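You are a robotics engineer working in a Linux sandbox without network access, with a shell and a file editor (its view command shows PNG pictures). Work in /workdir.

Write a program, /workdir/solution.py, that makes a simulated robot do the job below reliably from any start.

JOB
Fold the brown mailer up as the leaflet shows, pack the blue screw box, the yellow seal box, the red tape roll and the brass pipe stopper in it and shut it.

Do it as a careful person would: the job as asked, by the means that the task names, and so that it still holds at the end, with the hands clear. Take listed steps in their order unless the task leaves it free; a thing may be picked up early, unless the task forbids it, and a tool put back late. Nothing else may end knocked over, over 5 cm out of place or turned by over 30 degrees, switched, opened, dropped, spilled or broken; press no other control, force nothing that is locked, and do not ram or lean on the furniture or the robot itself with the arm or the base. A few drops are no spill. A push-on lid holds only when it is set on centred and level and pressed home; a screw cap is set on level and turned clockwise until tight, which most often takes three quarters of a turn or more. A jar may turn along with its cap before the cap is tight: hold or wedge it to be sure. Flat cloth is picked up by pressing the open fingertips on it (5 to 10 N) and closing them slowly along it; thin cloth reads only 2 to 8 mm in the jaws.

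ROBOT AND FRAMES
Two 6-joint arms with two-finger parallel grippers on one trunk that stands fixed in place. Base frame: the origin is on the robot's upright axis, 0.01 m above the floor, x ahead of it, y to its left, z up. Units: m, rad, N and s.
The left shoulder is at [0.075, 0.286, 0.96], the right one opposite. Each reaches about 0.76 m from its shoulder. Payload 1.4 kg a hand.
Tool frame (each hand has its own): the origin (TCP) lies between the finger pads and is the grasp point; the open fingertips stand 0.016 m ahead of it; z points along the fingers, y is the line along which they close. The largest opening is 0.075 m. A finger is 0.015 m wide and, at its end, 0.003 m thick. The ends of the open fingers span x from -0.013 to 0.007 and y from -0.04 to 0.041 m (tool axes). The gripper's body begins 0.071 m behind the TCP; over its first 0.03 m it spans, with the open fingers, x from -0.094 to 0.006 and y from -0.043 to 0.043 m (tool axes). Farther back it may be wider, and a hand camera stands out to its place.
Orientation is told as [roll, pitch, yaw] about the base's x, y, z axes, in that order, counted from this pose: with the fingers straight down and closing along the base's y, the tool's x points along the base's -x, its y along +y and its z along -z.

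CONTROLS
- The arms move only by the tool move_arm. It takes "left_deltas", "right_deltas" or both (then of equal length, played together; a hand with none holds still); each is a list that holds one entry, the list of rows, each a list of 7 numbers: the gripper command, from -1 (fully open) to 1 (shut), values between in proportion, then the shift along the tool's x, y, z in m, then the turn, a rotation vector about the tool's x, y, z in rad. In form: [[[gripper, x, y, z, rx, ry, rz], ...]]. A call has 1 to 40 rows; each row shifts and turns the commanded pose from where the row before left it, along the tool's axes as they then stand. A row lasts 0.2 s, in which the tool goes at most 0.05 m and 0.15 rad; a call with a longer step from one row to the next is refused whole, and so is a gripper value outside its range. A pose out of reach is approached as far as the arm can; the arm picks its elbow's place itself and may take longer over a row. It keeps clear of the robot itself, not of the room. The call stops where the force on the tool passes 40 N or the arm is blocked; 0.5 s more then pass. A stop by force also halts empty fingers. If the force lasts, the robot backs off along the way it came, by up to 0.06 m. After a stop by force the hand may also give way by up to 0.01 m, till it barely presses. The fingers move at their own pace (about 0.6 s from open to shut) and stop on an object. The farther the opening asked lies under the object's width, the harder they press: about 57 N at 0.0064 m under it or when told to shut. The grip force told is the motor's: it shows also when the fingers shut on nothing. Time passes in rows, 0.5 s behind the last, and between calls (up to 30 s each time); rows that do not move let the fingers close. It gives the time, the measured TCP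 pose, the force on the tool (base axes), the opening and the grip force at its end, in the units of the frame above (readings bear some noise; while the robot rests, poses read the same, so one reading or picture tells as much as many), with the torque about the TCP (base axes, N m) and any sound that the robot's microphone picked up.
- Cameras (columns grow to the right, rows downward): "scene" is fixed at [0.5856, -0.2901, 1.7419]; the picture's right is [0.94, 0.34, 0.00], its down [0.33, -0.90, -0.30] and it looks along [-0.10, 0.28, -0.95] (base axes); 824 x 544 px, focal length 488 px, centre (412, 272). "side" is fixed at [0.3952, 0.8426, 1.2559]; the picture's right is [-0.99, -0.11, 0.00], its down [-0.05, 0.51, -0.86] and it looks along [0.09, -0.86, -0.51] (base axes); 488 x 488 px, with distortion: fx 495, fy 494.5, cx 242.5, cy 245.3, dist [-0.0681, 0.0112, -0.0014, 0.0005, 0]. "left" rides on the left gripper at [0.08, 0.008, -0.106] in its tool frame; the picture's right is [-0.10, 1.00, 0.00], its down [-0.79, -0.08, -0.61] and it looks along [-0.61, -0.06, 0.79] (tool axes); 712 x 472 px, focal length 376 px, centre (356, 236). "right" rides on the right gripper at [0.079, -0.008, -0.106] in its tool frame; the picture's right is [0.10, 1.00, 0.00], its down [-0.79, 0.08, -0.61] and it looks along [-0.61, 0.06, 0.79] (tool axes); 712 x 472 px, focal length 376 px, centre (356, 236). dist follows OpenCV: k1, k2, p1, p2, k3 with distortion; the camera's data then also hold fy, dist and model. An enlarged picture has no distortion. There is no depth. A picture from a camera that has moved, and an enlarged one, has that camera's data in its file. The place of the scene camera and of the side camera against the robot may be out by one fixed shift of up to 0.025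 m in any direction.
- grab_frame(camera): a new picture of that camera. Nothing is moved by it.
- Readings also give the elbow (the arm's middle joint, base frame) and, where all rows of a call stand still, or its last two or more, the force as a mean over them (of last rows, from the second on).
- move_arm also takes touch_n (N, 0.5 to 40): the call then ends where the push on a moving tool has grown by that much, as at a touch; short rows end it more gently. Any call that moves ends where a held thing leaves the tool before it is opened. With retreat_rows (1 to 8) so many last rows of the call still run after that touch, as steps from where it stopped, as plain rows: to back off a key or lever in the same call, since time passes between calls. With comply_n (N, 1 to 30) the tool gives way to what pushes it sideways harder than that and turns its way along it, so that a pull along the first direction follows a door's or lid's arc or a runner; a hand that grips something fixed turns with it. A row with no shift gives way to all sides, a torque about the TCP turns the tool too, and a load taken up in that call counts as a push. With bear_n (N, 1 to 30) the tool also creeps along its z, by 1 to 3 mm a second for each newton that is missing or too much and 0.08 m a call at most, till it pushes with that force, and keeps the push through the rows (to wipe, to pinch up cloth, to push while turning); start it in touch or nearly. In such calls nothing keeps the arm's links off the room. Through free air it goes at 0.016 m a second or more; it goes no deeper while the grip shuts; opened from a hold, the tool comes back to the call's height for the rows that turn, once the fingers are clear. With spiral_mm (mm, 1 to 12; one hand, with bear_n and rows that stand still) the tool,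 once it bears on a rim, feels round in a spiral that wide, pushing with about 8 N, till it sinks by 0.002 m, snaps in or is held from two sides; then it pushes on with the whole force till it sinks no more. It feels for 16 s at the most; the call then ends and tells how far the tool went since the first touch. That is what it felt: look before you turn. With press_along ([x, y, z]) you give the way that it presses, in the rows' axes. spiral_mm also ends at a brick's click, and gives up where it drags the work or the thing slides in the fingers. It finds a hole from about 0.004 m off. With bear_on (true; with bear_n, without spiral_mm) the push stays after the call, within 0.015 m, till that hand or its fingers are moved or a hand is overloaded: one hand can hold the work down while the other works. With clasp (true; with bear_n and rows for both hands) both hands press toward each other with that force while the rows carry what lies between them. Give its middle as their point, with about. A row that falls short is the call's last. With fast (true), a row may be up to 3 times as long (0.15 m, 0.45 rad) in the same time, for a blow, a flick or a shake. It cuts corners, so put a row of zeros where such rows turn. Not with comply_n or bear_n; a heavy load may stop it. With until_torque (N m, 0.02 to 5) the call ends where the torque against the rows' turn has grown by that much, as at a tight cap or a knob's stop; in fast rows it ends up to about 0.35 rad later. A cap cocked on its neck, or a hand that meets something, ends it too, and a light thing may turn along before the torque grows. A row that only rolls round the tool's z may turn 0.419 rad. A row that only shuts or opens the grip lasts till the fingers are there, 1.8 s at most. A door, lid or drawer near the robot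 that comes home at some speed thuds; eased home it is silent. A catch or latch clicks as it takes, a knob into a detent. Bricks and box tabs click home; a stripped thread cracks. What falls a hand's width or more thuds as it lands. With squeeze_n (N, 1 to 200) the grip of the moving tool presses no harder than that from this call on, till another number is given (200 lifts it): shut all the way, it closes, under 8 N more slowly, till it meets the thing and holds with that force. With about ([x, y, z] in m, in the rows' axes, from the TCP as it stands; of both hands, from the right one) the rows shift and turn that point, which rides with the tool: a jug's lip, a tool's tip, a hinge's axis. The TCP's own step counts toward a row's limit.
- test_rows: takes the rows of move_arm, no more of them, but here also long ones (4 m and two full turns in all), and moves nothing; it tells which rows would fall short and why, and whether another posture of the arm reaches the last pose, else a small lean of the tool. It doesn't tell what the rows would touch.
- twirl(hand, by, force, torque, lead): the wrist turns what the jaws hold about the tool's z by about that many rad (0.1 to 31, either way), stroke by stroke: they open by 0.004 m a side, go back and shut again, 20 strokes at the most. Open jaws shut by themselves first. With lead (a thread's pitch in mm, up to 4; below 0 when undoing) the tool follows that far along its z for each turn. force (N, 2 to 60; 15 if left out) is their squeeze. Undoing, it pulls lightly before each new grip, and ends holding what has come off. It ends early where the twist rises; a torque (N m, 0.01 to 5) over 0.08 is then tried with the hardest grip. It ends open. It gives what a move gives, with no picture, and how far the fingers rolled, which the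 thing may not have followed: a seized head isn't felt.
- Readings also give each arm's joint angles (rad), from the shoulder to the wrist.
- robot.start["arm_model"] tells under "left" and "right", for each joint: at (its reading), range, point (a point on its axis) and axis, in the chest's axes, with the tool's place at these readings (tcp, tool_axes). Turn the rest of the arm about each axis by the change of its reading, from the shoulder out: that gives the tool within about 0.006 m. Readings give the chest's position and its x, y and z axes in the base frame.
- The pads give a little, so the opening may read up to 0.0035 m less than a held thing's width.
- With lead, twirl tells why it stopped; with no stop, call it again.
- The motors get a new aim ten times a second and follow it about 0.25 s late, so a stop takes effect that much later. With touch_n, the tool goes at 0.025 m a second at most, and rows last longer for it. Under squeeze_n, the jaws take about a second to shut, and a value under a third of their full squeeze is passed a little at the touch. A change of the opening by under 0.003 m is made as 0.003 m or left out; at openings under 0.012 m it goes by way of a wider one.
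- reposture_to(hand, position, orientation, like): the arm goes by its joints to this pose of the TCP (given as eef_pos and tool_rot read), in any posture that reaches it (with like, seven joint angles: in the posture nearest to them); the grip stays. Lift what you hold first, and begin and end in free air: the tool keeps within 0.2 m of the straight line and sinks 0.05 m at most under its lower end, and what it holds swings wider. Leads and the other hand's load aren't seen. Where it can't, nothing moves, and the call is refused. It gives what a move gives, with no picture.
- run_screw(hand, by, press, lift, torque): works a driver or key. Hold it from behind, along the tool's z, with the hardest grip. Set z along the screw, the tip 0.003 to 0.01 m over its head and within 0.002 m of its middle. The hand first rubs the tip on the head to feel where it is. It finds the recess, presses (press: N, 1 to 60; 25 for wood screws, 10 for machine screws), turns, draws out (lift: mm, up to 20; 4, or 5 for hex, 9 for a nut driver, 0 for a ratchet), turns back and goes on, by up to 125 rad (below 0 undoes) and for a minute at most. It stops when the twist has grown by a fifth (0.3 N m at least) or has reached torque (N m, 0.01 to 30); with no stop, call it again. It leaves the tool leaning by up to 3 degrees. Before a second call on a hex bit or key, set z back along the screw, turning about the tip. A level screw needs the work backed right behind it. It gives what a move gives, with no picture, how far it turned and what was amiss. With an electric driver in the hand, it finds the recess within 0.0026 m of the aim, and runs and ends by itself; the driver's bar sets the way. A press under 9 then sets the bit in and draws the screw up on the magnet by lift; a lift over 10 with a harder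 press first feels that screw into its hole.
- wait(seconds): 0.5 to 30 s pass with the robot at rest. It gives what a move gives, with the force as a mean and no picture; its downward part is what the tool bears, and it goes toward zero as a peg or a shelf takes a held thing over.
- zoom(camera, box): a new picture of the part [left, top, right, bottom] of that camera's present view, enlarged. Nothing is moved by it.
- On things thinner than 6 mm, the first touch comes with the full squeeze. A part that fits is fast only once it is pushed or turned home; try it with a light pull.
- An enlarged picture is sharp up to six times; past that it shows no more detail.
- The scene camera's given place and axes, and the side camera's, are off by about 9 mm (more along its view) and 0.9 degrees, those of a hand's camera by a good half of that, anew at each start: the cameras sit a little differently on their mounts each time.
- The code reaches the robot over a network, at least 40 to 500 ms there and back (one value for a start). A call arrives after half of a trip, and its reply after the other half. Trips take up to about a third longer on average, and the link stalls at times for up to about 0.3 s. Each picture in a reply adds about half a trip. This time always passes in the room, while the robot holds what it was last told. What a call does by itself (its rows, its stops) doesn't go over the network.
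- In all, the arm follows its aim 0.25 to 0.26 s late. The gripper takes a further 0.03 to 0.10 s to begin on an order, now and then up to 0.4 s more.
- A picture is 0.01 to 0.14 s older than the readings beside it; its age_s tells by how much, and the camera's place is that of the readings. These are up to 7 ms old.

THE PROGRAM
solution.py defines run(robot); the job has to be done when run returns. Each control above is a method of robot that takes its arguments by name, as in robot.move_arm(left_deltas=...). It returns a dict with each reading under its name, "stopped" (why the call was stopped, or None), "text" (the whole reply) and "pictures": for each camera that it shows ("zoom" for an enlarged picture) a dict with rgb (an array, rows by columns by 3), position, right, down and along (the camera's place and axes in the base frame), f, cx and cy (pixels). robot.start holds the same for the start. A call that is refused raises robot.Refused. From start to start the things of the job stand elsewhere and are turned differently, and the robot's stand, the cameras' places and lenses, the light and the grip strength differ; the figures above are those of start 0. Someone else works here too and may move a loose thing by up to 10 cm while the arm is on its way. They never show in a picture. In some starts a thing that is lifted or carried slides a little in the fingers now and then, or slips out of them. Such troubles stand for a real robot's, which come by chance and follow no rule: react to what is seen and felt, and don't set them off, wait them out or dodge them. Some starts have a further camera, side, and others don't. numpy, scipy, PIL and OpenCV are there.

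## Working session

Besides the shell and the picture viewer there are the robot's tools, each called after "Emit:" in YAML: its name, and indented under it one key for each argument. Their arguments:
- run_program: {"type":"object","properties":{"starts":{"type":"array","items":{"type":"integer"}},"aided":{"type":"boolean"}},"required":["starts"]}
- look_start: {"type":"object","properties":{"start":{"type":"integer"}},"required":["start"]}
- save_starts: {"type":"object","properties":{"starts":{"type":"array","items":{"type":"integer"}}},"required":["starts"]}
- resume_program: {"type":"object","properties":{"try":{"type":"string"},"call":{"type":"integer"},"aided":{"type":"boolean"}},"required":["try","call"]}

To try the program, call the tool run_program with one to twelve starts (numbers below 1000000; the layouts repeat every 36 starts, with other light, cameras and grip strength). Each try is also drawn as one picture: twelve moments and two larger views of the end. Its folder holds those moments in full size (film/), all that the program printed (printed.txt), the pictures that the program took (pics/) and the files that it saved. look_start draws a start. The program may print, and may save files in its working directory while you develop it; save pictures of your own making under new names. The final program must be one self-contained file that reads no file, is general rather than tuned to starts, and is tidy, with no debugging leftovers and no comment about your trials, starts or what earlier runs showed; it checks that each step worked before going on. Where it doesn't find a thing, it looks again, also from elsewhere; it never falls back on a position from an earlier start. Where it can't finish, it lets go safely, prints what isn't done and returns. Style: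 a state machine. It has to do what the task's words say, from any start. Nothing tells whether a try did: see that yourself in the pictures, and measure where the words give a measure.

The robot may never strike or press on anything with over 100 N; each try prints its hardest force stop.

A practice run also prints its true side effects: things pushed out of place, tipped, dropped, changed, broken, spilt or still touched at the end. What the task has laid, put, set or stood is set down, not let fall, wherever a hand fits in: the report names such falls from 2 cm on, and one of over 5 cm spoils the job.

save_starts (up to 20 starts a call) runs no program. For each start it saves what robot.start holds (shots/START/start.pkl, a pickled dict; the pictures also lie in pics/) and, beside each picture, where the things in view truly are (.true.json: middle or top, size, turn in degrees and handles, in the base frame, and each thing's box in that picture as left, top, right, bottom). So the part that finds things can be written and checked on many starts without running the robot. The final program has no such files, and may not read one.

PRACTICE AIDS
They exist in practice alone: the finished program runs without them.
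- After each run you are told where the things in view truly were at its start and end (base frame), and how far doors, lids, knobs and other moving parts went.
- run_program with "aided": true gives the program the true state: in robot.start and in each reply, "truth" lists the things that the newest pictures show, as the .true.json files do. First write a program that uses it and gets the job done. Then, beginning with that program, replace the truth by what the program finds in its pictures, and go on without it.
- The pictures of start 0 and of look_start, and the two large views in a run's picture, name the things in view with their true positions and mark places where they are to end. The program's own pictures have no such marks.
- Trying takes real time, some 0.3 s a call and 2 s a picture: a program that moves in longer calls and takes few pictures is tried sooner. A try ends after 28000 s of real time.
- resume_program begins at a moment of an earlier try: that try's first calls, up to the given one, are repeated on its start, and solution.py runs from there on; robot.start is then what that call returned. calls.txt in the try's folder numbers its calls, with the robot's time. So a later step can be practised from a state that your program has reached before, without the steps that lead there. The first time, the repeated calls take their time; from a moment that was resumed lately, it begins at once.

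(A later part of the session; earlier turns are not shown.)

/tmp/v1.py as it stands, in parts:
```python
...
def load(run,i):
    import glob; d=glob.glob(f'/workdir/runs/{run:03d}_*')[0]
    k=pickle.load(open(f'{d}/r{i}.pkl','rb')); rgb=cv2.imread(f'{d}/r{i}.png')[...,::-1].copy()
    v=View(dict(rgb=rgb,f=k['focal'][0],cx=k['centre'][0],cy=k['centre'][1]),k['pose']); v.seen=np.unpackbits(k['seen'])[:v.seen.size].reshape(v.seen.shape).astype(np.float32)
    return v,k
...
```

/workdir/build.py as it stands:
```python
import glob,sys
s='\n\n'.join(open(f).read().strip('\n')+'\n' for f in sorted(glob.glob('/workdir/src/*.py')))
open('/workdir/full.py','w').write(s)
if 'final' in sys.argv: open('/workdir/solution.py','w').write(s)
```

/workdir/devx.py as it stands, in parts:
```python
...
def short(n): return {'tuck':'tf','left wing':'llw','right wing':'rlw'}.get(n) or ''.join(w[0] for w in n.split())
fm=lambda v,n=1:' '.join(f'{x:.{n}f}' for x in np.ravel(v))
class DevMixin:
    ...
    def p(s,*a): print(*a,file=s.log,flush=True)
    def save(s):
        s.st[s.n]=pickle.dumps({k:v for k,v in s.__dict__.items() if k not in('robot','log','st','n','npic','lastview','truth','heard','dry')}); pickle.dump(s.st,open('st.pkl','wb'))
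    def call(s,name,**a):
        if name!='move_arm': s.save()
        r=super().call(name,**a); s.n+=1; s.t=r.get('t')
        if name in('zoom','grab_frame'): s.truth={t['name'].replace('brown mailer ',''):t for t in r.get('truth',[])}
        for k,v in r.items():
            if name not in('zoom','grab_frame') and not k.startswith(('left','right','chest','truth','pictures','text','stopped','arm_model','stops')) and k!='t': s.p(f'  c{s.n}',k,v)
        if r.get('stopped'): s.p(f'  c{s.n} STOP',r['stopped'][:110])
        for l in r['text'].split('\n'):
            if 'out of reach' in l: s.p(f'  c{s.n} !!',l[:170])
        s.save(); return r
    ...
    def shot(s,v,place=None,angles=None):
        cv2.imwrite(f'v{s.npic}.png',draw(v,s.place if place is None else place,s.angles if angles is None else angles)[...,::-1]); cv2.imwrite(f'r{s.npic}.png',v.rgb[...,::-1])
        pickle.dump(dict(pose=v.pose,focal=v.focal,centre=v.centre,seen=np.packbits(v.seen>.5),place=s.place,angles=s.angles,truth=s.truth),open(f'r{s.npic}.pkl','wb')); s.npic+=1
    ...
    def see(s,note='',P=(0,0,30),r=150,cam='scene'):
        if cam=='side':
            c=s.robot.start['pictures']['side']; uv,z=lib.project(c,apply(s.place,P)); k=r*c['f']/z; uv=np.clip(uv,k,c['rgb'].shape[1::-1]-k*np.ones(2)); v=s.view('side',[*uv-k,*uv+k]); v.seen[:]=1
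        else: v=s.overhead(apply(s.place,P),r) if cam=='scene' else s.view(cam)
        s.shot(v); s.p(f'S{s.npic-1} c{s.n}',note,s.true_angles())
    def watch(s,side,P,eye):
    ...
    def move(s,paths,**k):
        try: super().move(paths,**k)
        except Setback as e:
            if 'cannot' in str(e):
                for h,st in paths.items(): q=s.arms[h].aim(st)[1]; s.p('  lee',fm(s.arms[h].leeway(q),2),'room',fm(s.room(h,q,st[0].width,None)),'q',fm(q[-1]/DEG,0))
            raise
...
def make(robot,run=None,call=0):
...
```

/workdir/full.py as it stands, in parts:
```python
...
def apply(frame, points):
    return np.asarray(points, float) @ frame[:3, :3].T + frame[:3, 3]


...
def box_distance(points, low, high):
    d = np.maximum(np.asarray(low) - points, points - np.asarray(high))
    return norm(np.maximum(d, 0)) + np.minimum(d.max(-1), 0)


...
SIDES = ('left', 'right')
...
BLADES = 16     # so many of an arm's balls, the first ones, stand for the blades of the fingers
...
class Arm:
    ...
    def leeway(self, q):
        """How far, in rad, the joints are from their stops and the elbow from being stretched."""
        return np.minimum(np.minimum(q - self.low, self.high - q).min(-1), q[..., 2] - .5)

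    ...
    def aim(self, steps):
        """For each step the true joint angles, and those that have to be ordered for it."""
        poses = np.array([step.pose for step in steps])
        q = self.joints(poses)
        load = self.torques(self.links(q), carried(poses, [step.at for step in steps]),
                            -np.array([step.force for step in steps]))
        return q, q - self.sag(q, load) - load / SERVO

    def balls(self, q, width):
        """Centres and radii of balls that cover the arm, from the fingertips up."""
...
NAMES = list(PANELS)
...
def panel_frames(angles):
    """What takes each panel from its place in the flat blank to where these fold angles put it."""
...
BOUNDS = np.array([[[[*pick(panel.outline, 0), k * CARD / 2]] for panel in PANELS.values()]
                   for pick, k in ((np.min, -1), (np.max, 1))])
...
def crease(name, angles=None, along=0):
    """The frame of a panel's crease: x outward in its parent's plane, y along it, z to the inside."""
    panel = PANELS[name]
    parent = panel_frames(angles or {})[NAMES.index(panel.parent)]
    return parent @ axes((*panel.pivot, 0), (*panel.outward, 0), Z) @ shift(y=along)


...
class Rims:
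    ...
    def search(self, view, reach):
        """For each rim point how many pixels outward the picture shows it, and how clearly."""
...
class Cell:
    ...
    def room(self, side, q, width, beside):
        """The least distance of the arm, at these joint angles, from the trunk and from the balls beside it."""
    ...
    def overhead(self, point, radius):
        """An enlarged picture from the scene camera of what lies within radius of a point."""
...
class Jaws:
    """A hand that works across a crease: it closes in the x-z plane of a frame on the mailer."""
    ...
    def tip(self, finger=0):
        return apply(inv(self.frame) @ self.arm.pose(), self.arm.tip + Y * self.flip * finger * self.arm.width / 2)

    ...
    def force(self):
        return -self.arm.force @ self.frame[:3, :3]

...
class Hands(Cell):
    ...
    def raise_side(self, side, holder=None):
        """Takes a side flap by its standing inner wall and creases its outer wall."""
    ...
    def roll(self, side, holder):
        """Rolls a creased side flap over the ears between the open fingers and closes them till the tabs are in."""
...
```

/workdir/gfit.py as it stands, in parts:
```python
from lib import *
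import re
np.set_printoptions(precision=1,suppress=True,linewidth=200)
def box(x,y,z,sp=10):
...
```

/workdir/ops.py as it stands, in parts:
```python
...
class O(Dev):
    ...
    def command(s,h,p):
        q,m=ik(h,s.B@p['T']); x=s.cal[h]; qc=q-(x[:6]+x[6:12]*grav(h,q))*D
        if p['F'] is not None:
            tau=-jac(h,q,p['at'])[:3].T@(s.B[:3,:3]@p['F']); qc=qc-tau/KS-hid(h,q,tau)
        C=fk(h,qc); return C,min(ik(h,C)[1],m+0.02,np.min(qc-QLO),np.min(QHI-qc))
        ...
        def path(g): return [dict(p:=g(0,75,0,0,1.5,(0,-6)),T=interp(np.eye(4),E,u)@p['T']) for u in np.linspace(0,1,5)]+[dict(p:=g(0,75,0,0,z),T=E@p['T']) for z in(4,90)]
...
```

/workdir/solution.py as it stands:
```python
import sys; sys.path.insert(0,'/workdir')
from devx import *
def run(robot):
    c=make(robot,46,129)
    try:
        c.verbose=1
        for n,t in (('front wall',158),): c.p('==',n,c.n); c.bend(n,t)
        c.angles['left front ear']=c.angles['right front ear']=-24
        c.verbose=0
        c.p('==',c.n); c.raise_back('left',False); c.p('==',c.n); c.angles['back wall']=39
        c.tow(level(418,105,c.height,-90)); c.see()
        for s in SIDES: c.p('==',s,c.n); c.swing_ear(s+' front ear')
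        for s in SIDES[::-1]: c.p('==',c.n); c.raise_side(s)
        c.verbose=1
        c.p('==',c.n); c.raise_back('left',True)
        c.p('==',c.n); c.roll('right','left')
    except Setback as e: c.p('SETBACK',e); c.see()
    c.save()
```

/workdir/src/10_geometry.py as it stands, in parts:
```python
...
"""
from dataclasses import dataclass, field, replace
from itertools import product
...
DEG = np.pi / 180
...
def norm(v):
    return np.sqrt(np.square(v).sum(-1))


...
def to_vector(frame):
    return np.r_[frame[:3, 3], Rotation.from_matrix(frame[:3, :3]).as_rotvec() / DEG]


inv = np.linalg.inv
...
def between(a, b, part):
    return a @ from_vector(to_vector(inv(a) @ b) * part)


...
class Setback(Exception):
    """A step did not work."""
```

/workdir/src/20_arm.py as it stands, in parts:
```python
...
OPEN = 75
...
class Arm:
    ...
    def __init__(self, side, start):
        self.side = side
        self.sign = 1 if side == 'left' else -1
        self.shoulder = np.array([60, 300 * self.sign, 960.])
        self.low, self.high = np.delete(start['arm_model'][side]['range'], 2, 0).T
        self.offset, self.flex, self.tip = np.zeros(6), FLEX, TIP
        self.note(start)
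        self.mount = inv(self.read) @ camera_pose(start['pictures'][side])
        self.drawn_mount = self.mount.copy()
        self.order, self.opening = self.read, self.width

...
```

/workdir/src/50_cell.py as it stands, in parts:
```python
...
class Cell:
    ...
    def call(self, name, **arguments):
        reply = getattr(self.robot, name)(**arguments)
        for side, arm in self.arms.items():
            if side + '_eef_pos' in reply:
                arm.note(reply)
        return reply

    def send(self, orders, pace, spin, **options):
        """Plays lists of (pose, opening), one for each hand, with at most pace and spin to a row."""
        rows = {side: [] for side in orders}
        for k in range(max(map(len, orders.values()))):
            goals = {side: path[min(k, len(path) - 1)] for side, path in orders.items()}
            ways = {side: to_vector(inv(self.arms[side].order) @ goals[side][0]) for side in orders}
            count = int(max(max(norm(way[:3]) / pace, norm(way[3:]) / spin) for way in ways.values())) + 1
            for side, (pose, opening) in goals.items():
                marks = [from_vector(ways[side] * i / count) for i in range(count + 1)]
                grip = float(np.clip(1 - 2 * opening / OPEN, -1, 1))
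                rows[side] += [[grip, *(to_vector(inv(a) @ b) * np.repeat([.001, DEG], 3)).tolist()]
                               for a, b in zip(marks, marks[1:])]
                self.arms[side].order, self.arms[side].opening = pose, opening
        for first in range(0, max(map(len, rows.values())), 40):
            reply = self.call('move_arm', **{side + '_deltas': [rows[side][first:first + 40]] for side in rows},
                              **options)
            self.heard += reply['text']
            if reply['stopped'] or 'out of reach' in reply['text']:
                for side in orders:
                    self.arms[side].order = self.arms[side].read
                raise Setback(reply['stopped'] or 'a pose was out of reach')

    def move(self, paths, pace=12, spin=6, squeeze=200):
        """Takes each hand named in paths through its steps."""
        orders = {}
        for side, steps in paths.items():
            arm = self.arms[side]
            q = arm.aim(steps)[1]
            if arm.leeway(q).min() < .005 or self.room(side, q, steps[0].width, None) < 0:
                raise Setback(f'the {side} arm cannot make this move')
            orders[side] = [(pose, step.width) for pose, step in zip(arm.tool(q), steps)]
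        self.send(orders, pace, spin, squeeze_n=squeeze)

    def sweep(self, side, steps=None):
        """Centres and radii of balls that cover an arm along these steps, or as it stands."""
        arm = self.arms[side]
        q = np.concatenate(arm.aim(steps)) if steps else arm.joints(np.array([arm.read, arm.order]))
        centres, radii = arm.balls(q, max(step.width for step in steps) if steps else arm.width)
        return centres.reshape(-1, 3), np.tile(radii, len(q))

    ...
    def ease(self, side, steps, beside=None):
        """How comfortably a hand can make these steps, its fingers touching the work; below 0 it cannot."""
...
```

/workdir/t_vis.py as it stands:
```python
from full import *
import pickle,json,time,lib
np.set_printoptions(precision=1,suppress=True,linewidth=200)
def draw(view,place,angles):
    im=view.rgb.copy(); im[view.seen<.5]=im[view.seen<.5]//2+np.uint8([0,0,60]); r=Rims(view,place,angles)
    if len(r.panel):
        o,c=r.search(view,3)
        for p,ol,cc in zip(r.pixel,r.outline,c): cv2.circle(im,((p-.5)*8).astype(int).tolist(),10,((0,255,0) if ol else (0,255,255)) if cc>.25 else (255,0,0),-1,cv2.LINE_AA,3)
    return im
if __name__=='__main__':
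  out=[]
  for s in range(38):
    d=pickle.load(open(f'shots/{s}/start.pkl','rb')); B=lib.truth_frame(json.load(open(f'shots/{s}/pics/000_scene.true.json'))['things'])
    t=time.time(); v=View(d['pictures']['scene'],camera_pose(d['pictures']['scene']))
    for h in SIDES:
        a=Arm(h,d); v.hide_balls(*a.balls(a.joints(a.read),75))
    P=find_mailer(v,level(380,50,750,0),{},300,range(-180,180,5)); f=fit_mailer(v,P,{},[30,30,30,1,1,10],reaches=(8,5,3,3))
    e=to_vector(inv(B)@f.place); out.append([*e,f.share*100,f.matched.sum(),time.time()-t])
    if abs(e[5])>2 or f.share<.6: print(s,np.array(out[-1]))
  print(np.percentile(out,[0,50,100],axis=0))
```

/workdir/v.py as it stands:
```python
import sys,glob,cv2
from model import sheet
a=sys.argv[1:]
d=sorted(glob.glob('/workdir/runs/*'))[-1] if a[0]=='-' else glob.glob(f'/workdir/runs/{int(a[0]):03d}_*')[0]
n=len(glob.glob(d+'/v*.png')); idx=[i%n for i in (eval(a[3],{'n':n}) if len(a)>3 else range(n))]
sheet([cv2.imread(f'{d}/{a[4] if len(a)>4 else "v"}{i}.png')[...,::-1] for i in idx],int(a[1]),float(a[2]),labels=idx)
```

```bash
cd /workdir && python3 - <<'E'
s=open('/workdir/solution.py').read()
s=s.replace("        for s in SIDES[::-1]: c.p('==',c.n); c.raise_side(s)\n","").replace("        c.p('==',c.n); c.roll(","        c.p('==',c.n); c.raise_side('right','left')\n        c.p('==',c.n); c.roll(")
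open('/workdir/solution.py','w').write(s)
s=open('/workdir/devx.py').read()
s=s.replace("        s.shot(v); s.p(f'S{s.npic-1}","""        if cam=='scene' and 'front wall' not in s.truth:
            t=s.truth; s.overhead(apply(s.place,(0,0,30)),45); s.truth={**t,**s.truth}
        s.shot(v); s.p(f'S{s.npic-1}""")
open('/workdir/devx.py','w').write(s)
E
python3 dry.py | grep -v == | tail -5
```

```text
pair right -1 90 90 -58 23 ease 0.18 | left 1 -40 -125 5 0 ease 0.10 |
choose left 1 43 -90 75 15 ease 0.16
raise -1 30 0.20175681356645556
roll -1 25 0.25070408863496124
dry ok 184 4
```

Emit:
resume_program:
  try: "046_start33"
  call: 129
  aided: true

```text
start 33: the program ran to its end; ended at 523 s after 80 calls; force stops 0; side effects: order box left back ear is still touched; order box right side is still touched; order box right inner is still touched; picture: runs/047_start33/film.png
truly, at the start (base frame, m): brown mailer middle [0.355, 0.037, 0.753], turned -67.0 degrees; blue screw box middle [0.567, -0.235, 0.764], turned 122.0 degrees; brown mailer inside top [0.359, 0.039, 0.755], turned -67.0 degrees; yellow seal box middle [0.546, -0.317, 0.764], turned 122.0 degrees; red tape roll middle [0.655, -0.261, 0.764], turned 118.0 degrees; brass pipe stopper middle [0.627, -0.192, 0.766], turned 118.0 degrees; brown mailer front wall middle [0.274, 0.002, 0.753], turned to 0.0 degrees (shut 90.0, open 0.0); brown mailer left front ear middle [0.23, 0.109, 0.753], turned to -0.0 degrees (shut 90.0, open 0.0); brown mailer left outer wall middle [0.306, 0.153, 0.753], turned to -0.0 degrees (shut 90.0, open 0.0); brown mailer left wall top middle [0.292, 0.186, 0.753], turned to 0.0 degrees (shut 90.0, open 0.0); brown mailer right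 front ear middle [0.32, -0.103, 0.753], turned to -0.0 degrees (shut 90.0, open 0.0); brown mailer back wall middle [0.438, 0.072, 0.753], turned to -0.0 degrees (shut 90.0, open 0.0); brown mailer left inner wall middle [0.279, 0.219, 0.753], turned to 0.0 degrees (shut 90.0, open 0.0); brown mailer left back ear middle [0.391, 0.177, 0.753], turned to 0.0 degrees (shut 90.0, open 0.0); brown mailer right outer wall middle [0.405, -0.079, 0.753], turned to -0.0 degrees (shut 90.0, open 0.0); brown mailer right inner wall middle [0.432, -0.145, 0.753], turned to 0.0 degrees (shut 90.0, open 0.0)
truly, at the end (base frame, m): brown mailer middle [0.423, 0.106, 0.753], turned -90.0 degrees; blue screw box middle [0.567, -0.235, 0.764], turned 122.0 degrees; brown mailer inside top [0.427, 0.106, 0.755], turned -90.0 degrees; yellow seal box middle [0.546, -0.317, 0.764], turned 122.0 degrees; red tape roll middle [0.655, -0.261, 0.764], turned 118.0 degrees; brass pipe stopper middle [0.627, -0.192, 0.766], turned 118.0 degrees; brown mailer left back ear middle [0.456, 0.196, 0.785], turned to 90.9 degrees (shut 90.0, open 0.0); brown mailer right front ear middle [0.387, 0.016, 0.788], turned to 89.9 degrees (shut 90.0, open 0.0); brown mailer right inner wall middle [0.423, 0.019, 0.79], turned to 121.5 degrees (shut 90.0, open 0.0); brown mailer right outer wall middle [0.423, 0.013, 0.786], turned to 90.4 degrees (shut 90.0, open 0.0); brown mailer right wall top middle [0.423, 0.016, 0.82], turned to 58.0 degrees (shut 90.0, open 0.0); brown mailer left front ear middle [0.388, 0.2, 0.788], turned to 82.4 degrees (shut 90.0, open 0.0); brown mailer right back ear middle [0.455, 0.016, 0.785], turned to 89.9 degrees (shut 90.0, open 0.0); brown mailer left outer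 wall middle [0.424, 0.232, 0.754], turned to 0.3 degrees (shut 90.0, open 0.0); brown mailer left wall top middle [0.424, 0.268, 0.754], turned to 0.3 degrees (shut 90.0, open 0.0); brown mailer left lid wing middle [0.487, 0.212, 0.873], turned to 0.1 degrees (shut 90.0, open 0.0)
truly, parts that move: brown mailer front wall turns from 90 (shut) to 0 (open) degrees: 0 at the start, 0 to 146.9 on the way, 83.2 at the end; brown mailer left front ear turns from 90 (shut) to 0 (open) degrees: -0 at the start, -22.7 to 160.2 on the way, 82.4 at the end; brown mailer left outer wall turns from 90 (shut) to 0 (open) degrees: -0 at the start, -0.1 to 0.5 on the way, 0.3 at the end; brown mailer left wall top turns from 90 (shut) to 0 (open) degrees: 0 at the start, 0 to 0.4 on the way, 0.3 at the end; brown mailer right front ear turns from 90 (shut) to 0 (open) degrees: -0 at the start, -22.7 to 160 on the way, 89.9 at the end; brown mailer back wall turns from 90 (shut) to 0 (open) degrees: -0 at the start, -0.1 to 89.8 on the way, 87.9 at the end; brown mailer left inner wall turns from 90 (shut) to 0 (open) degrees: 0 at the start, 0 to 53.1 on the way, 23 at the end; brown mailer left back ear turns from 90 (shut) to 0 (open) degrees: 0 at the start, 0 to 170.7 on the way, 90.9 at the end
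```

```bash
cd /workdir && ./lg 130
```

```text
== front wall 129
choose left -1 40 35 -56 0 ease 0.13
 c132 pinch in 20.4 1.4 16.9 out 66.6 7.3 a-11.7 w47.1 F 1 -1 1
 c133 pinch in 4.6 1.6 48.5 out 7.9 47.7 a-13.6 w3.4 F 0 -1 6
 c134 pinch in 5.1 2.1 49.3 out 7.7 48.6 a-13.8 w2.7 F 0 -1 6
 c135 bend in -45.9 3.2 29.3 out -44.0 32.6 a59.7 w3.8 F 0 -3 11
turned 150 -12.0
 c136 bend in -67.0 1.3 19.4 out -36.7 24.9 a10.4 w30.8 F 0 -3 21
S0 c137 iron fw147 lbe90 lfe-23 rbe92 rfe-23 riw24
 c138 bend in -37.3 1.7 92.2 out 37.6 92.6 a0.3 w74.9 F -1 1 -0
V1 c139 0.81/122 d -6 21 0 1 fw=85/20 | fw85 lbe90 lfe-8 rbe92 rfe-8 riw24
== 139
choose left 1 39 -90 80 0 ease 0.12
S2 c144 up bw90 fw84 lbe89 lfe-8 liw23 l-2 rbe92
V3 c146 0.65/133 d -1 5 -1 1 bw=54/22 | bw38 fw84 lbe90 lfe-8 liw23 l-2 rbe92
== 146
choose left -1 0 -35 -56 0 ease 0.52
S4 c151  bw33 fw84 lbe90 lfe-8 liw23 rbe92 rfe-8
== left 151
pair left 1 -90 -90 -59 23 ease 0.65 | right -1 40 125 5 0 ease 0.21 |
V5 c158 0.51/125 d -2 -0 -1 1 | fw84 lfe-8 liw23 rbe92 rfe-8 riw24
V6 c163 0.73/336 d -1 -0 -1 1 lfe=84/13 fw=87/39 | fw84 lbe90 lfe82 rbe92 rfe-8 riw24
== right 164
pair right -1 90 90 -58 23 ease 0.22 | left 1 -40 -125 5 0 ease 0.10 |
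V7 c171 0.57/146 d 2 1 1 1 | fw84 lbe90 lfe82 liw23 rfe-8 riw24
V8 c176 0.66/330 d -1 -1 1 -1 rfe=83/12 fw=87/99 | fw85 lbe90 lfe82 liw23 rbe92 rfe82
== 177
choose left 1 43 -90 75 14 ease 0.17
 c180 raise_back in -23.4 -5.2 29.5 out 20.3 29.7 a0.3 w43.7 F 0 2 1
 c181 raise_back in -1.6 -7.7 27.2 out 0.7 27.2 a0.2 w2.3 F 0 -3 1
 c182 raise_back in -4.8 28.8 40.7 out -2.5 40.7 a-0.3 w2.3 F -1 -5 9
S9 c183 up bw87 fw85 lbe89 lfe82 liw23 l-3 rbe92
 c184 raise_back in -3.3 28.2 40.2 out -1.0 40.2 a-0.1 w2.3 F -1 -11 16
== 184
raise -1 30 0.20175681356645256
 c186 pinch in 24.6 0.7 22.5 out 55.2 8.2 a-25.0 w33.8 F 0 -0 1
 c187 pinch in 18.2 0.7 40.1 out 20.6 39.0 a-24.7 w2.7 F -0 -1 1
 c188 pinch in 19.4 1.9 40.4 out 21.5 39.5 a-24.6 w2.3 F 1 0 2
 c189 raise_side in -79.3 0.2 116.4 out -77.1 116.9 a11.0 w2.3 F 5 -3 -1
S10 c191 raised bw88 lbe90 lfe82 riw12 row90 rwt-2
 c192 raise_side in -48.7 -19.5 139.1 out 25.5 129.1 a-7.7 w74.9 F -0 2 1
V11 c193 0.64/182 d 2 2 -2 1 row=44/14 riw=30/48 | bw88 lbe89 lfe82 liw23 riw28
== 193
roll -1 25 0.22427497331668017
 c195 roll in -7.4 -2.8 87.7 out 49.6 39.2 a-40.4 w74.9 F 1 -1 1
S12 c197 roll lbe89 lfe82 rbe92 rfe89 riw30 row89 rwt3
 c198 roll in -40.2 -4.4 67.4 out 0.2 32.7 a-40.6 w53.2 F 3 -1 4
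S13 c200 roll lbe90 lfe82 rbe93 rfe91 riw64 row90 rwt35
 c201 roll in -31.0 -7.9 40.7 out -0.8 30.6 a-18.5 w31.9 F 5 -3 4
S14 c203 roll lbe91 lfe82 rbe92 rfe90 riw108 row90 rwt35
 c204 roll in -14.0 -9.4 31.6 out -3.0 31.3 a-1.5 w11.0 F 3 -2 2
S15 c206 roll lbe91 lfe82 rbe90 rfe90 riw123 row90 rwt53
 c207 roll in -12.3 -5.4 32.5 out -3.9 32.3 a-1.4 w8.4 F -3 -1 19
S16 c209 rolled lbe91 lfe82 rbe90 rfe90 riw122 row90 rwt58
```

```bash
cd /workdir
grep -i -E "click|sound|thud" runs/047_start33/calls.txt | tail -5; tail -3 runs/047_start33/calls.txt | cut -c1-300; python3 -c "
import pickle;st=pickle.load(open('/workdir/runs/047_start33/st.pkl','rb'));print(max(st))"; python3 v.py - 3 0.62 "[3,4,5,13,14,16]" v
```

```text
207 522.1 s move_arm
208 522.3 s zoom
209 522.5 s zoom
209
```

View /workdir/pics/m.png

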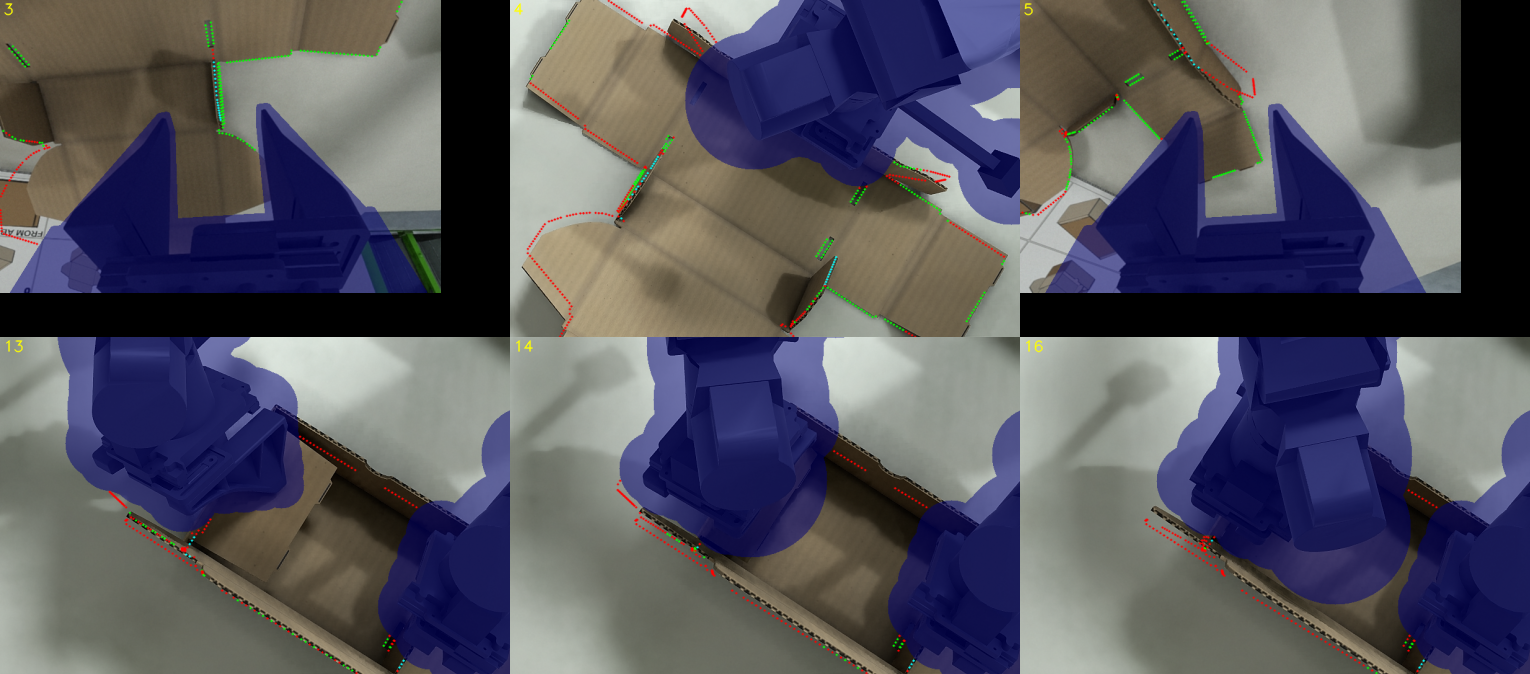

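```bash
cd /workdir && python3 - <<'E'
s=open('/workdir/devx.py').read()
s=s.replace("if 'out of reach' in l: s.p","if any(w in l.lower() for w in ('out of reach','click','sound','heard','thud')): s.p")
open('/workdir/devx.py','w').write(s)
E
cat > solution.py <<'E'
import sys; sys.path.insert(0,'/workdir')
from devx import *
def run(robot):
    c=make(robot,47,203); c.verbose=1
    j=Jaws(c,'right',crease('right outer wall',along=0),-1,25)
    j.local=crease('right outer wall',along=0 if abs(j.tip()[1]+7.9)<4 else -12)
    see=lambda n:c.see(n,(80,-20,40),70)
    try:
        j.move([j(-10,24,-1,-22,36,(-3,-3)),j(0,14,-1,-12,33,(-2,-8))],pace=4); see('14')
        j.move([j(0,10.5,0,-3.5,33,(0,-15))]*3,squeeze=15); see('10')
        j.move([j(0,0,0,-3.5,33,(0,-15))]*3,squeeze=20); see('0')
        j.move([j(25,0,0,-3.5,33,(0,-15))]*2,squeeze=20); see('tilt')
        j.move([j(0,0,0,-3.5,33,(0,-15))]*2,squeeze=20); see('back')
        j.move([j(0,40,1,6,36)]*3); see('open')
        j.move([j(0,75,1,6,90)]); see('off'); c.see('',cam='right')
    except Setback as e: c.p('SETBACK',e); c.see()
    c.p(c.heard[-700:])
    c.save()
E
python3 dry.py | tail -1
```

```text
dry ok 210 0
```

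Emit:
resume_program:
  try: "047_start33"
  call: 203
  aided: true

```text
start 33: the program ran to its end; ended at 520 s after 3 calls; force stops 0; side effects: order box left back ear is still touched; order box right side is still touched; order box right inner is still touched; order box left front ear is still touched; picture: runs/048_start33/film.png
truly, at the start (base frame, m): brown mailer middle [0.355, 0.037, 0.753], turned -67.0 degrees; blue screw box middle [0.567, -0.235, 0.764], turned 122.0 degrees; brown mailer inside top [0.359, 0.039, 0.755], turned -67.0 degrees; yellow seal box middle [0.546, -0.317, 0.764], turned 122.0 degrees; red tape roll middle [0.655, -0.261, 0.764], turned 118.0 degrees; brass pipe stopper middle [0.627, -0.192, 0.766], turned 118.0 degrees; brown mailer front wall middle [0.274, 0.002, 0.753], turned to 0.0 degrees (shut 90.0, open 0.0); brown mailer left front ear middle [0.23, 0.109, 0.753], turned to -0.0 degrees (shut 90.0, open 0.0); brown mailer left outer wall middle [0.306, 0.153, 0.753], turned to -0.0 degrees (shut 90.0, open 0.0); brown mailer left wall top middle [0.292, 0.186, 0.753], turned to 0.0 degrees (shut 90.0, open 0.0); brown mailer right front ear middle [0.32, -0.103, 0.753], turned to -0.0 degrees (shut 90.0, open 0.0); brown mailer back wall middle [0.438, 0.072, 0.753], turned to -0.0 degrees (shut 90.0, open 0.0); brown mailer left inner wall middle [0.279, 0.219, 0.753], turned to 0.0 degrees (shut 90.0, open 0.0); brown mailer left back ear middle [0.391, 0.177, 0.753], turned to 0.0 degrees (shut 90.0, open 0.0); brown mailer right outer wall middle [0.405, -0.079, 0.753], turned to -0.0 degrees (shut 90.0, open 0.0); brown mailer right inner wall middle [0.432, -0.145, 0.753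], turned to 0.0 degrees (shut 90.0, open 0.0)
truly, at the end (base frame, m): brown mailer middle [0.425, 0.107, 0.754], turned -91.0 degrees; blue screw box middle [0.567, -0.235, 0.764], turned 122.0 degrees; brown mailer inside top [0.429, 0.107, 0.756], turned -91.0 degrees; yellow seal box middle [0.546, -0.317, 0.764], turned 122.0 degrees; red tape roll middle [0.655, -0.261, 0.764], turned 118.0 degrees; brass pipe stopper middle [0.627, -0.192, 0.766], turned 118.0 degrees; brown mailer left back ear middle [0.458, 0.196, 0.786], turned to 91.5 degrees (shut 90.0, open 0.0); brown mailer right front ear middle [0.387, 0.018, 0.788], turned to 89.9 degrees (shut 90.0, open 0.0); brown mailer right inner wall middle [0.423, 0.023, 0.792], turned to 122.8 degrees (shut 90.0, open 0.0); brown mailer right outer wall middle [0.423, 0.014, 0.787], turned to 90.4 degrees (shut 90.0, open 0.0); brown mailer right wall top middle [0.423, 0.017, 0.822], turned to 49.7 degrees (shut 90.0, open 0.0); brown mailer left front ear middle [0.39, 0.201, 0.788], turned to 82.4 degrees (shut 90.0, open 0.0); brown mailer right back ear middle [0.456, 0.017, 0.787], turned to 90.3 degrees (shut 90.0, open 0.0); brown mailer left outer wall middle [0.427, 0.233, 0.754], turned to 0.3 degrees (shut 90.0, open 0.0); brown mailer left wall top middle [0.427, 0.269, 0.754], turned to 0.3 degrees (shut 90.0, open 0.0); brown mailer left lid wing middle [0.488, 0.212, 0.875], turned to 0.1 degrees (shut 90.0, open 0.0)
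truly, parts that move: brown mailer front wall turns from 90 (shut) to 0 (open) degrees: 0 at the start, 0 to 146.9 on the way, 83.2 at the end; brown mailer left front ear turns from 90 (shut) to 0 (open) degrees: -0 at the start, -22.7 to 160.2 on the way, 82.4 at the end; brown mailer left outer wall turns from 90 (shut) to 0 (open) degrees: -0 at the start, -0 to 0.5 on the way, 0.3 at the end; brown mailer left wall top turns from 90 (shut) to 0 (open) degrees: 0 at the start, 0 to 0.3 on the way, 0.3 at the end; brown mailer right front ear turns from 90 (shut) to 0 (open) degrees: -0 at the start, -22.7 to 160 on the way, 89.9 at the end; brown mailer back wall turns from 90 (shut) to 0 (open) degrees: -0 at the start, -0 to 89.8 on the way, 87.9 at the end; brown mailer left inner wall turns from 90 (shut) to 0 (open) degrees: 0 at the start, 0 to 23.3 on the way, 23 at the end; brown mailer left back ear turns from 90 (shut) to 0 (open) degrees: 0 at the start, 0 to 91.6 on the way, 91.5 at the end
```

```bash
cd /workdir && ./lg 170; python3 v.py - 3 0.62 "[-3,-2,-1]" r
```

```text
  c204 STOP stopped in row 6 (right hand): the held thing left the tool; the commanded pose is now the measured one
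 c204 run in -16.0 -7.1 32.8 out -3.1 31.9 a-4.0 w12.9 F 0 0 -1
SETBACK stopped in row 6 (right hand): the held thing left the tool; the commanded pose is now the measured one
S0 c206  lbe92 lfe82 rbe90 rfe90 riw123 row90 rwt50
23
left_grasp_force: 51.4
left_joint angles: [0.36, 0.382, 0.0, 2.473, -0.557, 1.84, 0.26]
left_elbow: [0.1712, 0.258, 1.2049]
right_eef_pos: [0.4018, 0.0271, 0.8045]
right_tool_rot: [0.096, -0.422, 0.005]
right_ft_force: [0.3, -0.4, -0.6]
right_wrist_torque: [-0.01, 0.01, -0.04]
right_width: 0.0129
right_grasp_force: 3.1
right_joint angles: [0.78, 0.709, 0.0, 1.588, 0.468, 1.789, 0.712]
right_elbow: [0.196, -0.1652, 1.1601]
right joints allow a turn about the tool's z of: [1.222, -2.793]
chest position: [0.0001, -0.0, 0.9601]
chest axes: [[1.0, 0.0, 0.0], [0.0, 1.0, 0.0], [0.0, 0.0, 1.0]]
stopped in row 6 (right hand): the held thing left the tool; the commanded pose is now the measured one
```

View /workdir/pics/m.png

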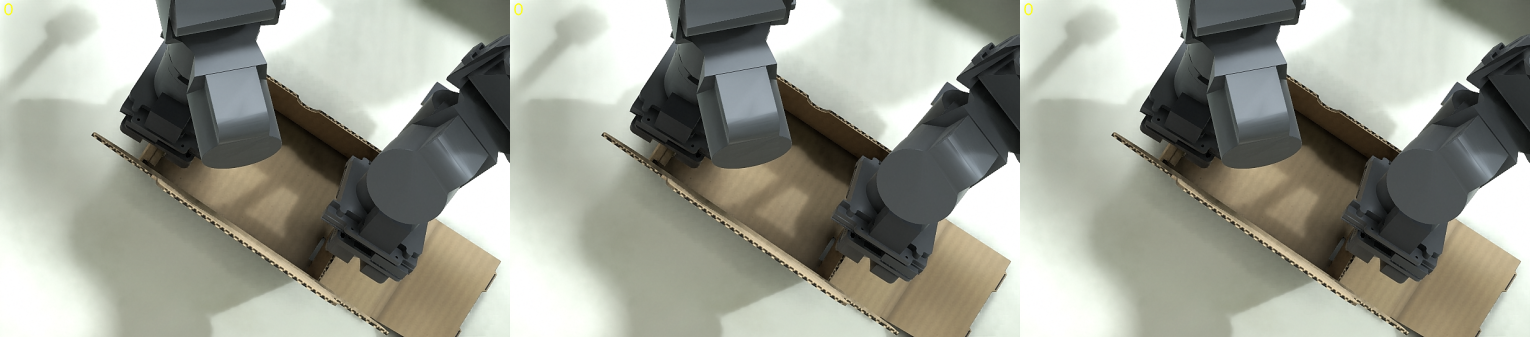

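```bash
cd /workdir && python3 - <<'E'
s=open('/workdir/src/50_cell.py').read()
a=s.index("    def send(self"); b=s.index("    def move(self")
s=s[:a]+'''    def send(self, orders, pace, spin, **options):
        """Plays lists of (pose, opening), one for each hand, with at most pace and spin to a row."""
        marks = {side: [(self.arms[side].order, None)] for side in orders}
        for k in range(max(map(len, orders.values()))):
            goals = {side: path[min(k, len(path) - 1)] for side, path in orders.items()}
            ways = [to_vector(inv(marks[side][-1][0]) @ goals[side][0]) for side in orders]
            count = int(max(max(norm(way[:3]) / pace, norm(way[3:]) / spin) for way in ways) - 1e-6) + 1
            for side, (pose, opening) in goals.items():
                marks[side] += [(between(marks[side][-1][0], pose, (i + 1) / count), opening) for i in range(count)]
        rows = {side + '_deltas': [[[float(np.clip(1 - 2 * opening / OPEN, -1, 1)),
                                     *(to_vector(inv(last) @ pose) * np.repeat([.001, DEG], 3)).tolist()]
                                    for (last, _), (pose, opening) in zip(path, path[1:41])]]
                for side, path in marks.items()}
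        reply = self.call('move_arm', **rows, **options)
        self.heard += reply['text']
        trouble = reply['stopped'] or 'out of reach' in reply['text'] and 'a pose was out of reach'
        eased = re.search(r'row (\\d+).*left the tool', trouble or '')     # card that gives way feels like a loss
        done = int(eased[1]) if eased else 40
        for side, path in marks.items():
            arm = self.arms[side]
            arm.order = arm.read if trouble else path[:done + 1][-1][0]
        if trouble and not eased:
            raise Setback(trouble)
        if eased or len(path) > done + 1:
            self.send({side: path[done + 1:] or path[-1:] for side, path in marks.items()}, pace, spin, **options)

'''+s[b:]
open('/workdir/src/50_cell.py','w').write(s)
s=open('/workdir/src/10_geometry.py').read()
s=s.replace("from dataclasses import","import re\nfrom dataclasses import")
open('/workdir/src/10_geometry.py','w').write(s)
s=open('/workdir/src/20_arm.py').read()
s=s.replace("self.order, self.opening = self.read, self.width","self.order = self.read")
open('/workdir/src/20_arm.py','w').write(s)
s=open('/workdir/solution.py').read()
s=s.replace("    c.p(c.heard[-700:])\n","").replace("c.see(n,(80","c.see(n+' L '+fm(c.arms['left'].force,0),(80")
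open('/workdir/solution.py','w').write(s)
E
python3 build.py; python3 dry.py | tail -1
```

```text
dry ok 210 0
```

Emit:
resume_program:
  try: "047_start33"
  call: 203
  aided: true

```text
start 33: the program ran to its end; ended at 529 s after 14 calls; force stops 0; side effects: order box left back ear is still touched; order box right side is still touched; order box right inner is still touched; order box left front ear is still touched; picture: runs/049_start33/film.png
truly, at the start (base frame, m): brown mailer middle [0.355, 0.037, 0.753], turned -67.0 degrees; blue screw box middle [0.567, -0.235, 0.764], turned 122.0 degrees; brown mailer inside top [0.359, 0.039, 0.755], turned -67.0 degrees; yellow seal box middle [0.546, -0.317, 0.764], turned 122.0 degrees; red tape roll middle [0.655, -0.261, 0.764], turned 118.0 degrees; brass pipe stopper middle [0.627, -0.192, 0.766], turned 118.0 degrees; brown mailer front wall middle [0.274, 0.002, 0.753], turned to 0.0 degrees (shut 90.0, open 0.0); brown mailer left front ear middle [0.23, 0.109, 0.753], turned to -0.0 degrees (shut 90.0, open 0.0); brown mailer left outer wall middle [0.306, 0.153, 0.753], turned to -0.0 degrees (shut 90.0, open 0.0); brown mailer left wall top middle [0.292, 0.186, 0.753], turned to 0.0 degrees (shut 90.0, open 0.0); brown mailer right front ear middle [0.32, -0.103, 0.753], turned to -0.0 degrees (shut 90.0, open 0.0); brown mailer back wall middle [0.438, 0.072, 0.753], turned to -0.0 degrees (shut 90.0, open 0.0); brown mailer left inner wall middle [0.279, 0.219, 0.753], turned to 0.0 degrees (shut 90.0, open 0.0); brown mailer left back ear middle [0.391, 0.177, 0.753], turned to 0.0 degrees (shut 90.0, open 0.0); brown mailer right outer wall middle [0.405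, -0.079, 0.753], turned to -0.0 degrees (shut 90.0, open 0.0); brown mailer right inner wall middle [0.432, -0.145, 0.753], turned to 0.0 degrees (shut 90.0, open 0.0)
truly, at the end (base frame, m): brown mailer middle [0.425, 0.108, 0.754], turned -90.0 degrees; blue screw box middle [0.567, -0.235, 0.764], turned 122.0 degrees; brown mailer inside top [0.429, 0.108, 0.755], turned -90.0 degrees; yellow seal box middle [0.546, -0.317, 0.764], turned 122.0 degrees; red tape roll middle [0.655, -0.261, 0.764], turned 118.0 degrees; brass pipe stopper middle [0.627, -0.192, 0.766], turned 118.0 degrees; brown mailer right front ear middle [0.388, 0.019, 0.788], turned to 90.0 degrees (shut 90.0, open 0.0); brown mailer left back ear middle [0.457, 0.198, 0.785], turned to 90.8 degrees (shut 90.0, open 0.0); brown mailer right outer wall middle [0.424, 0.015, 0.786], turned to 90.4 degrees (shut 90.0, open 0.0); brown mailer right inner wall middle [0.424, 0.022, 0.789], turned to 111.4 degrees (shut 90.0, open 0.0); brown mailer right wall top middle [0.424, 0.019, 0.82], turned to 68.6 degrees (shut 90.0, open 0.0); brown mailer left front ear middle [0.389, 0.202, 0.788], turned to 82.3 degrees (shut 90.0, open 0.0); brown mailer left outer wall middle [0.425, 0.234, 0.754], turned to 0.4 degrees (shut 90.0, open 0.0); brown mailer left wall top middle [0.425, 0.27, 0.754], turned to 0.3 degrees (shut 90.0, open 0.0); brown mailer left lid wing middle [0.487, 0.214, 0.874], turned to 0.1 degrees (shut 90.0, open 0.0); brown mailer front wall middle [0.364, 0.109, 0.785], turned to 82.1 degrees (shut 90.0, open 0.0)
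truly, parts that move: brown mailer front wall turns from 90 (shut) to 0 (open) degrees: 0 at the start, 0 to 82.1 on the way, 82.1 at the end; brown mailer left front ear turns from 90 (shut) to 0 (open) degrees: -0 at the start, -0 to 82.4 on the way, 82.3 at the end; brown mailer left outer wall turns from 90 (shut) to 0 (open) degrees: -0 at the start, -0 to 0.4 on the way, 0.4 at the end; brown mailer left wall top turns from 90 (shut) to 0 (open) degrees: 0 at the start, 0 to 0.3 on the way, 0.3 at the end; brown mailer right front ear turns from 90 (shut) to 0 (open) degrees: -0 at the start, -0 to 90.4 on the way, 90 at the end; brown mailer back wall turns from 90 (shut) to 0 (open) degrees: -0 at the start, -0 to -0 on the way, -0 at the end; brown mailer left inner wall turns from 90 (shut) to 0 (open) degrees: 0 at the start, 0 to 0 on the way, 0 at the end; brown mailer left back ear turns from 90 (shut) to 0 (open) degrees: 0 at the start, 0 to 91.3 on the way, 90.8 at the end
```

```bash
cd /workdir && ./lg 170; python3 v.py - 3 0.62 "[-3,-2,-1]" r
```

```text
  c204 STOP stopped in row 6 (right hand): the held thing left the tool; the commanded pose is now the measured one
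 c205 run in -17.1 -7.2 29.5 out -2.8 29.2 a-1.3 w14.4 F 0 0 2
S0 c207 14 L 0 0 5 fw82 lbe91 lfe82 rbe90 rfe90 riw122 row90 rwt50
  c208 STOP stopped in row 5 (right hand): the held thing left the tool; the commanded pose is now the measured one
 c209 run in -10.4 -14.7 20.1 out 0.2 19.9 a-0.9 w10.6 F -3 1 4
S1 c211 10 L -0 -1 0 fw82 lbe91 lfe82 rbe90 rfe90 riw120 row90 rwt58
 c212 run in -8.1 -14.4 19.0 out 1.0 18.8 a-0.7 w9.1 F -3 2 0
S2 c214 0 L -1 -2 2 fw82 lbe90 lfe81 rbe90 rfe90 riw120 row90 rwt60
  c215 !! right hand out of reach, approached as far as the arm can: row 4 (row 4: the arm would meet the other arm; short by 0.01 m and 0.07 rad)
 c215 run in -14.4 -10.9 16.1 out 3.2 20.5 a14.0 w18.2 F 7 3 11
SETBACK a pose was out of reach
S3 c217  fw82 lbe91 lfe82 rbe90 rfe90 riw111 row90 rwt69
```

View /workdir/pics/m.png

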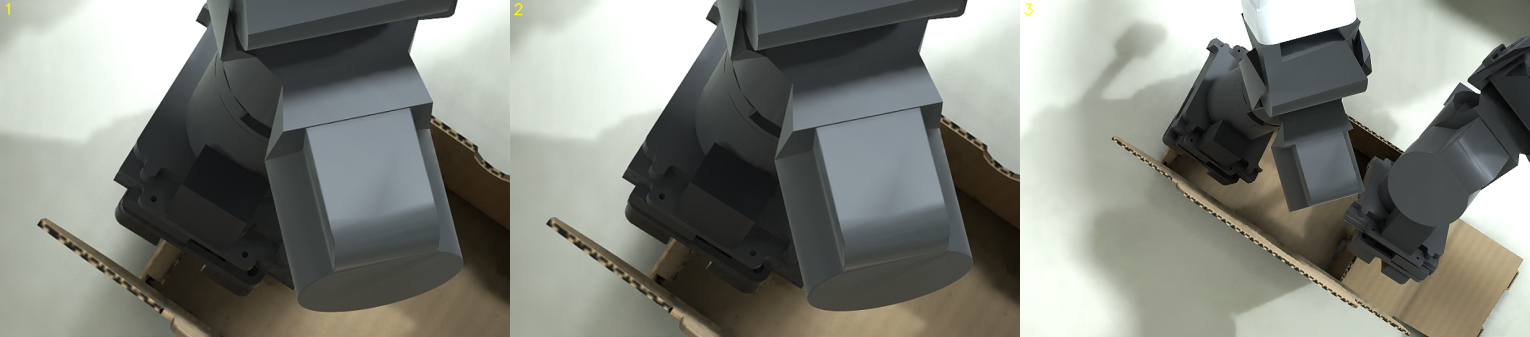

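```bash
cd /workdir
python3 - <<'E'
s=open('/workdir/src/50_cell.py').read()
a=s.index("        for side, path in marks.items():\n            arm = self.arms[side]"); b=s.index("    def move(self")
s=s[:a]+'''        rest = {side: path[done + 1:] or path[-1:] for side, path in marks.items()}
        for side, arm in self.arms.items():
            if side in marks:
                arm.order, arm.opening = marks[side][:done + 1][-1]
            if reply['stopped'] or trouble and side in marks:
                rest.setdefault(side, [(arm.order, arm.opening)])
                arm.order = arm.read
        if trouble and not eased:
            raise Setback(trouble)
        if eased or max(map(len, marks.values())) > done + 1:
            self.send(rest, pace, spin)

'''+s[b:]
open('/workdir/src/50_cell.py','w').write(s)
s=open('/workdir/src/20_arm.py').read()
s=s.replace("self.order = self.read","self.order, self.opening = self.read, self.width")
open('/workdir/src/20_arm.py','w').write(s)
E
cat > solution.py <<'E'
import sys; sys.path.insert(0,'/workdir')
from devx import *
def run(robot):
    c=make(robot,47,203); c.verbose=1
    j=Jaws(c,'right',crease('right outer wall',along=0),-1,25)
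    see=lambda n:c.see(n+' L '+fm(c.arms['left'].force,0),(80,-20,40),70)
    try:
        j.move([j(-10,24,-1,-22,36,(-3,-3)),j(0,11,-1,-10,33,(-2,-3))],pace=4)
        j.pitch=48
        def palm(z,f): return replace(j(0,11,0,-3.5,z,(0,-f),y=36),at=np.array([6,0,-71.]))
        c.p('ease',c.ease('right',[palm(20,0),palm(8,25)],c.sweep('left')))
        j.move([palm(22,0)],spin=3); see('22')
        for z,f in ((16,3),(12,10),(10,20),(9,30)):
            j.move([palm(z,f)],pace=3); see(f'{z}')
            if j.force()[2]<-27: break
    except Setback as e: c.p('SETBACK',e); c.see()
    try:
        j.move([palm(22,0)]); see('22')
        j.move([j(0,40,0,-3.5,24,y=36)]*3); see('open')
        j.move([j(0,75,0,-3.5,90)]); see('off'); c.see('',cam='right')
    except Setback as e: c.p('SETBACK',e); c.see()
    c.save()
E
python3 build.py; python3 dry.py | tail -3
```

```text
ease -0.035020382338535716
dry ok 212 0
```

```bash
cd /workdir && cat >> devx.py <<'E'

def why(c,side,steps,beside=None):
    a=c.arms[side]; q,o=a.aim(steps); b=np.r_[q,o]; wd=max(s.width for s in steps); out=[]
    for qq,s in zip(q,steps):
        ce,r=a.balls(qq,s.width); fr=c.place@panel_frames({**c.angles,**s.angles})
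        d=box_distance((ce-fr[:,None,:3,3])@fr[:,:3,:3],*BOUNDS)-r; d=np.r_[d,[ce[:,2]-c.place[2,3]-r]]; d[:,:BLADES]=99
        i,k=np.unravel_index(d.argmin(),d.shape); out.append((d.min(),f'{d.min():.0f}:{short((NAMES+["T"])[i])}/{k}'))
    return f'lee {a.leeway(b).min():.2f} trunk {c.room(side,b,wd,None):.0f} oth {c.room(side,b,wd,beside):.0f} card {min(out)[1]}@{np.argmin([o[0] for o in out])} q {fm(q[[0,-1],1:]/DEG,0)}'
E
sed -i "s/c.p('ease',c.ease('right',/c.p('ease',why(c,'right',/" solution.py; python3 dry.py | tail -3
```

```text
ease lee 0.97 trunk 76 oth 50 card -2:rfe/17@1 q 41 104 -3 122 34 43 105 -5 122 34
dry ok 212 0
```

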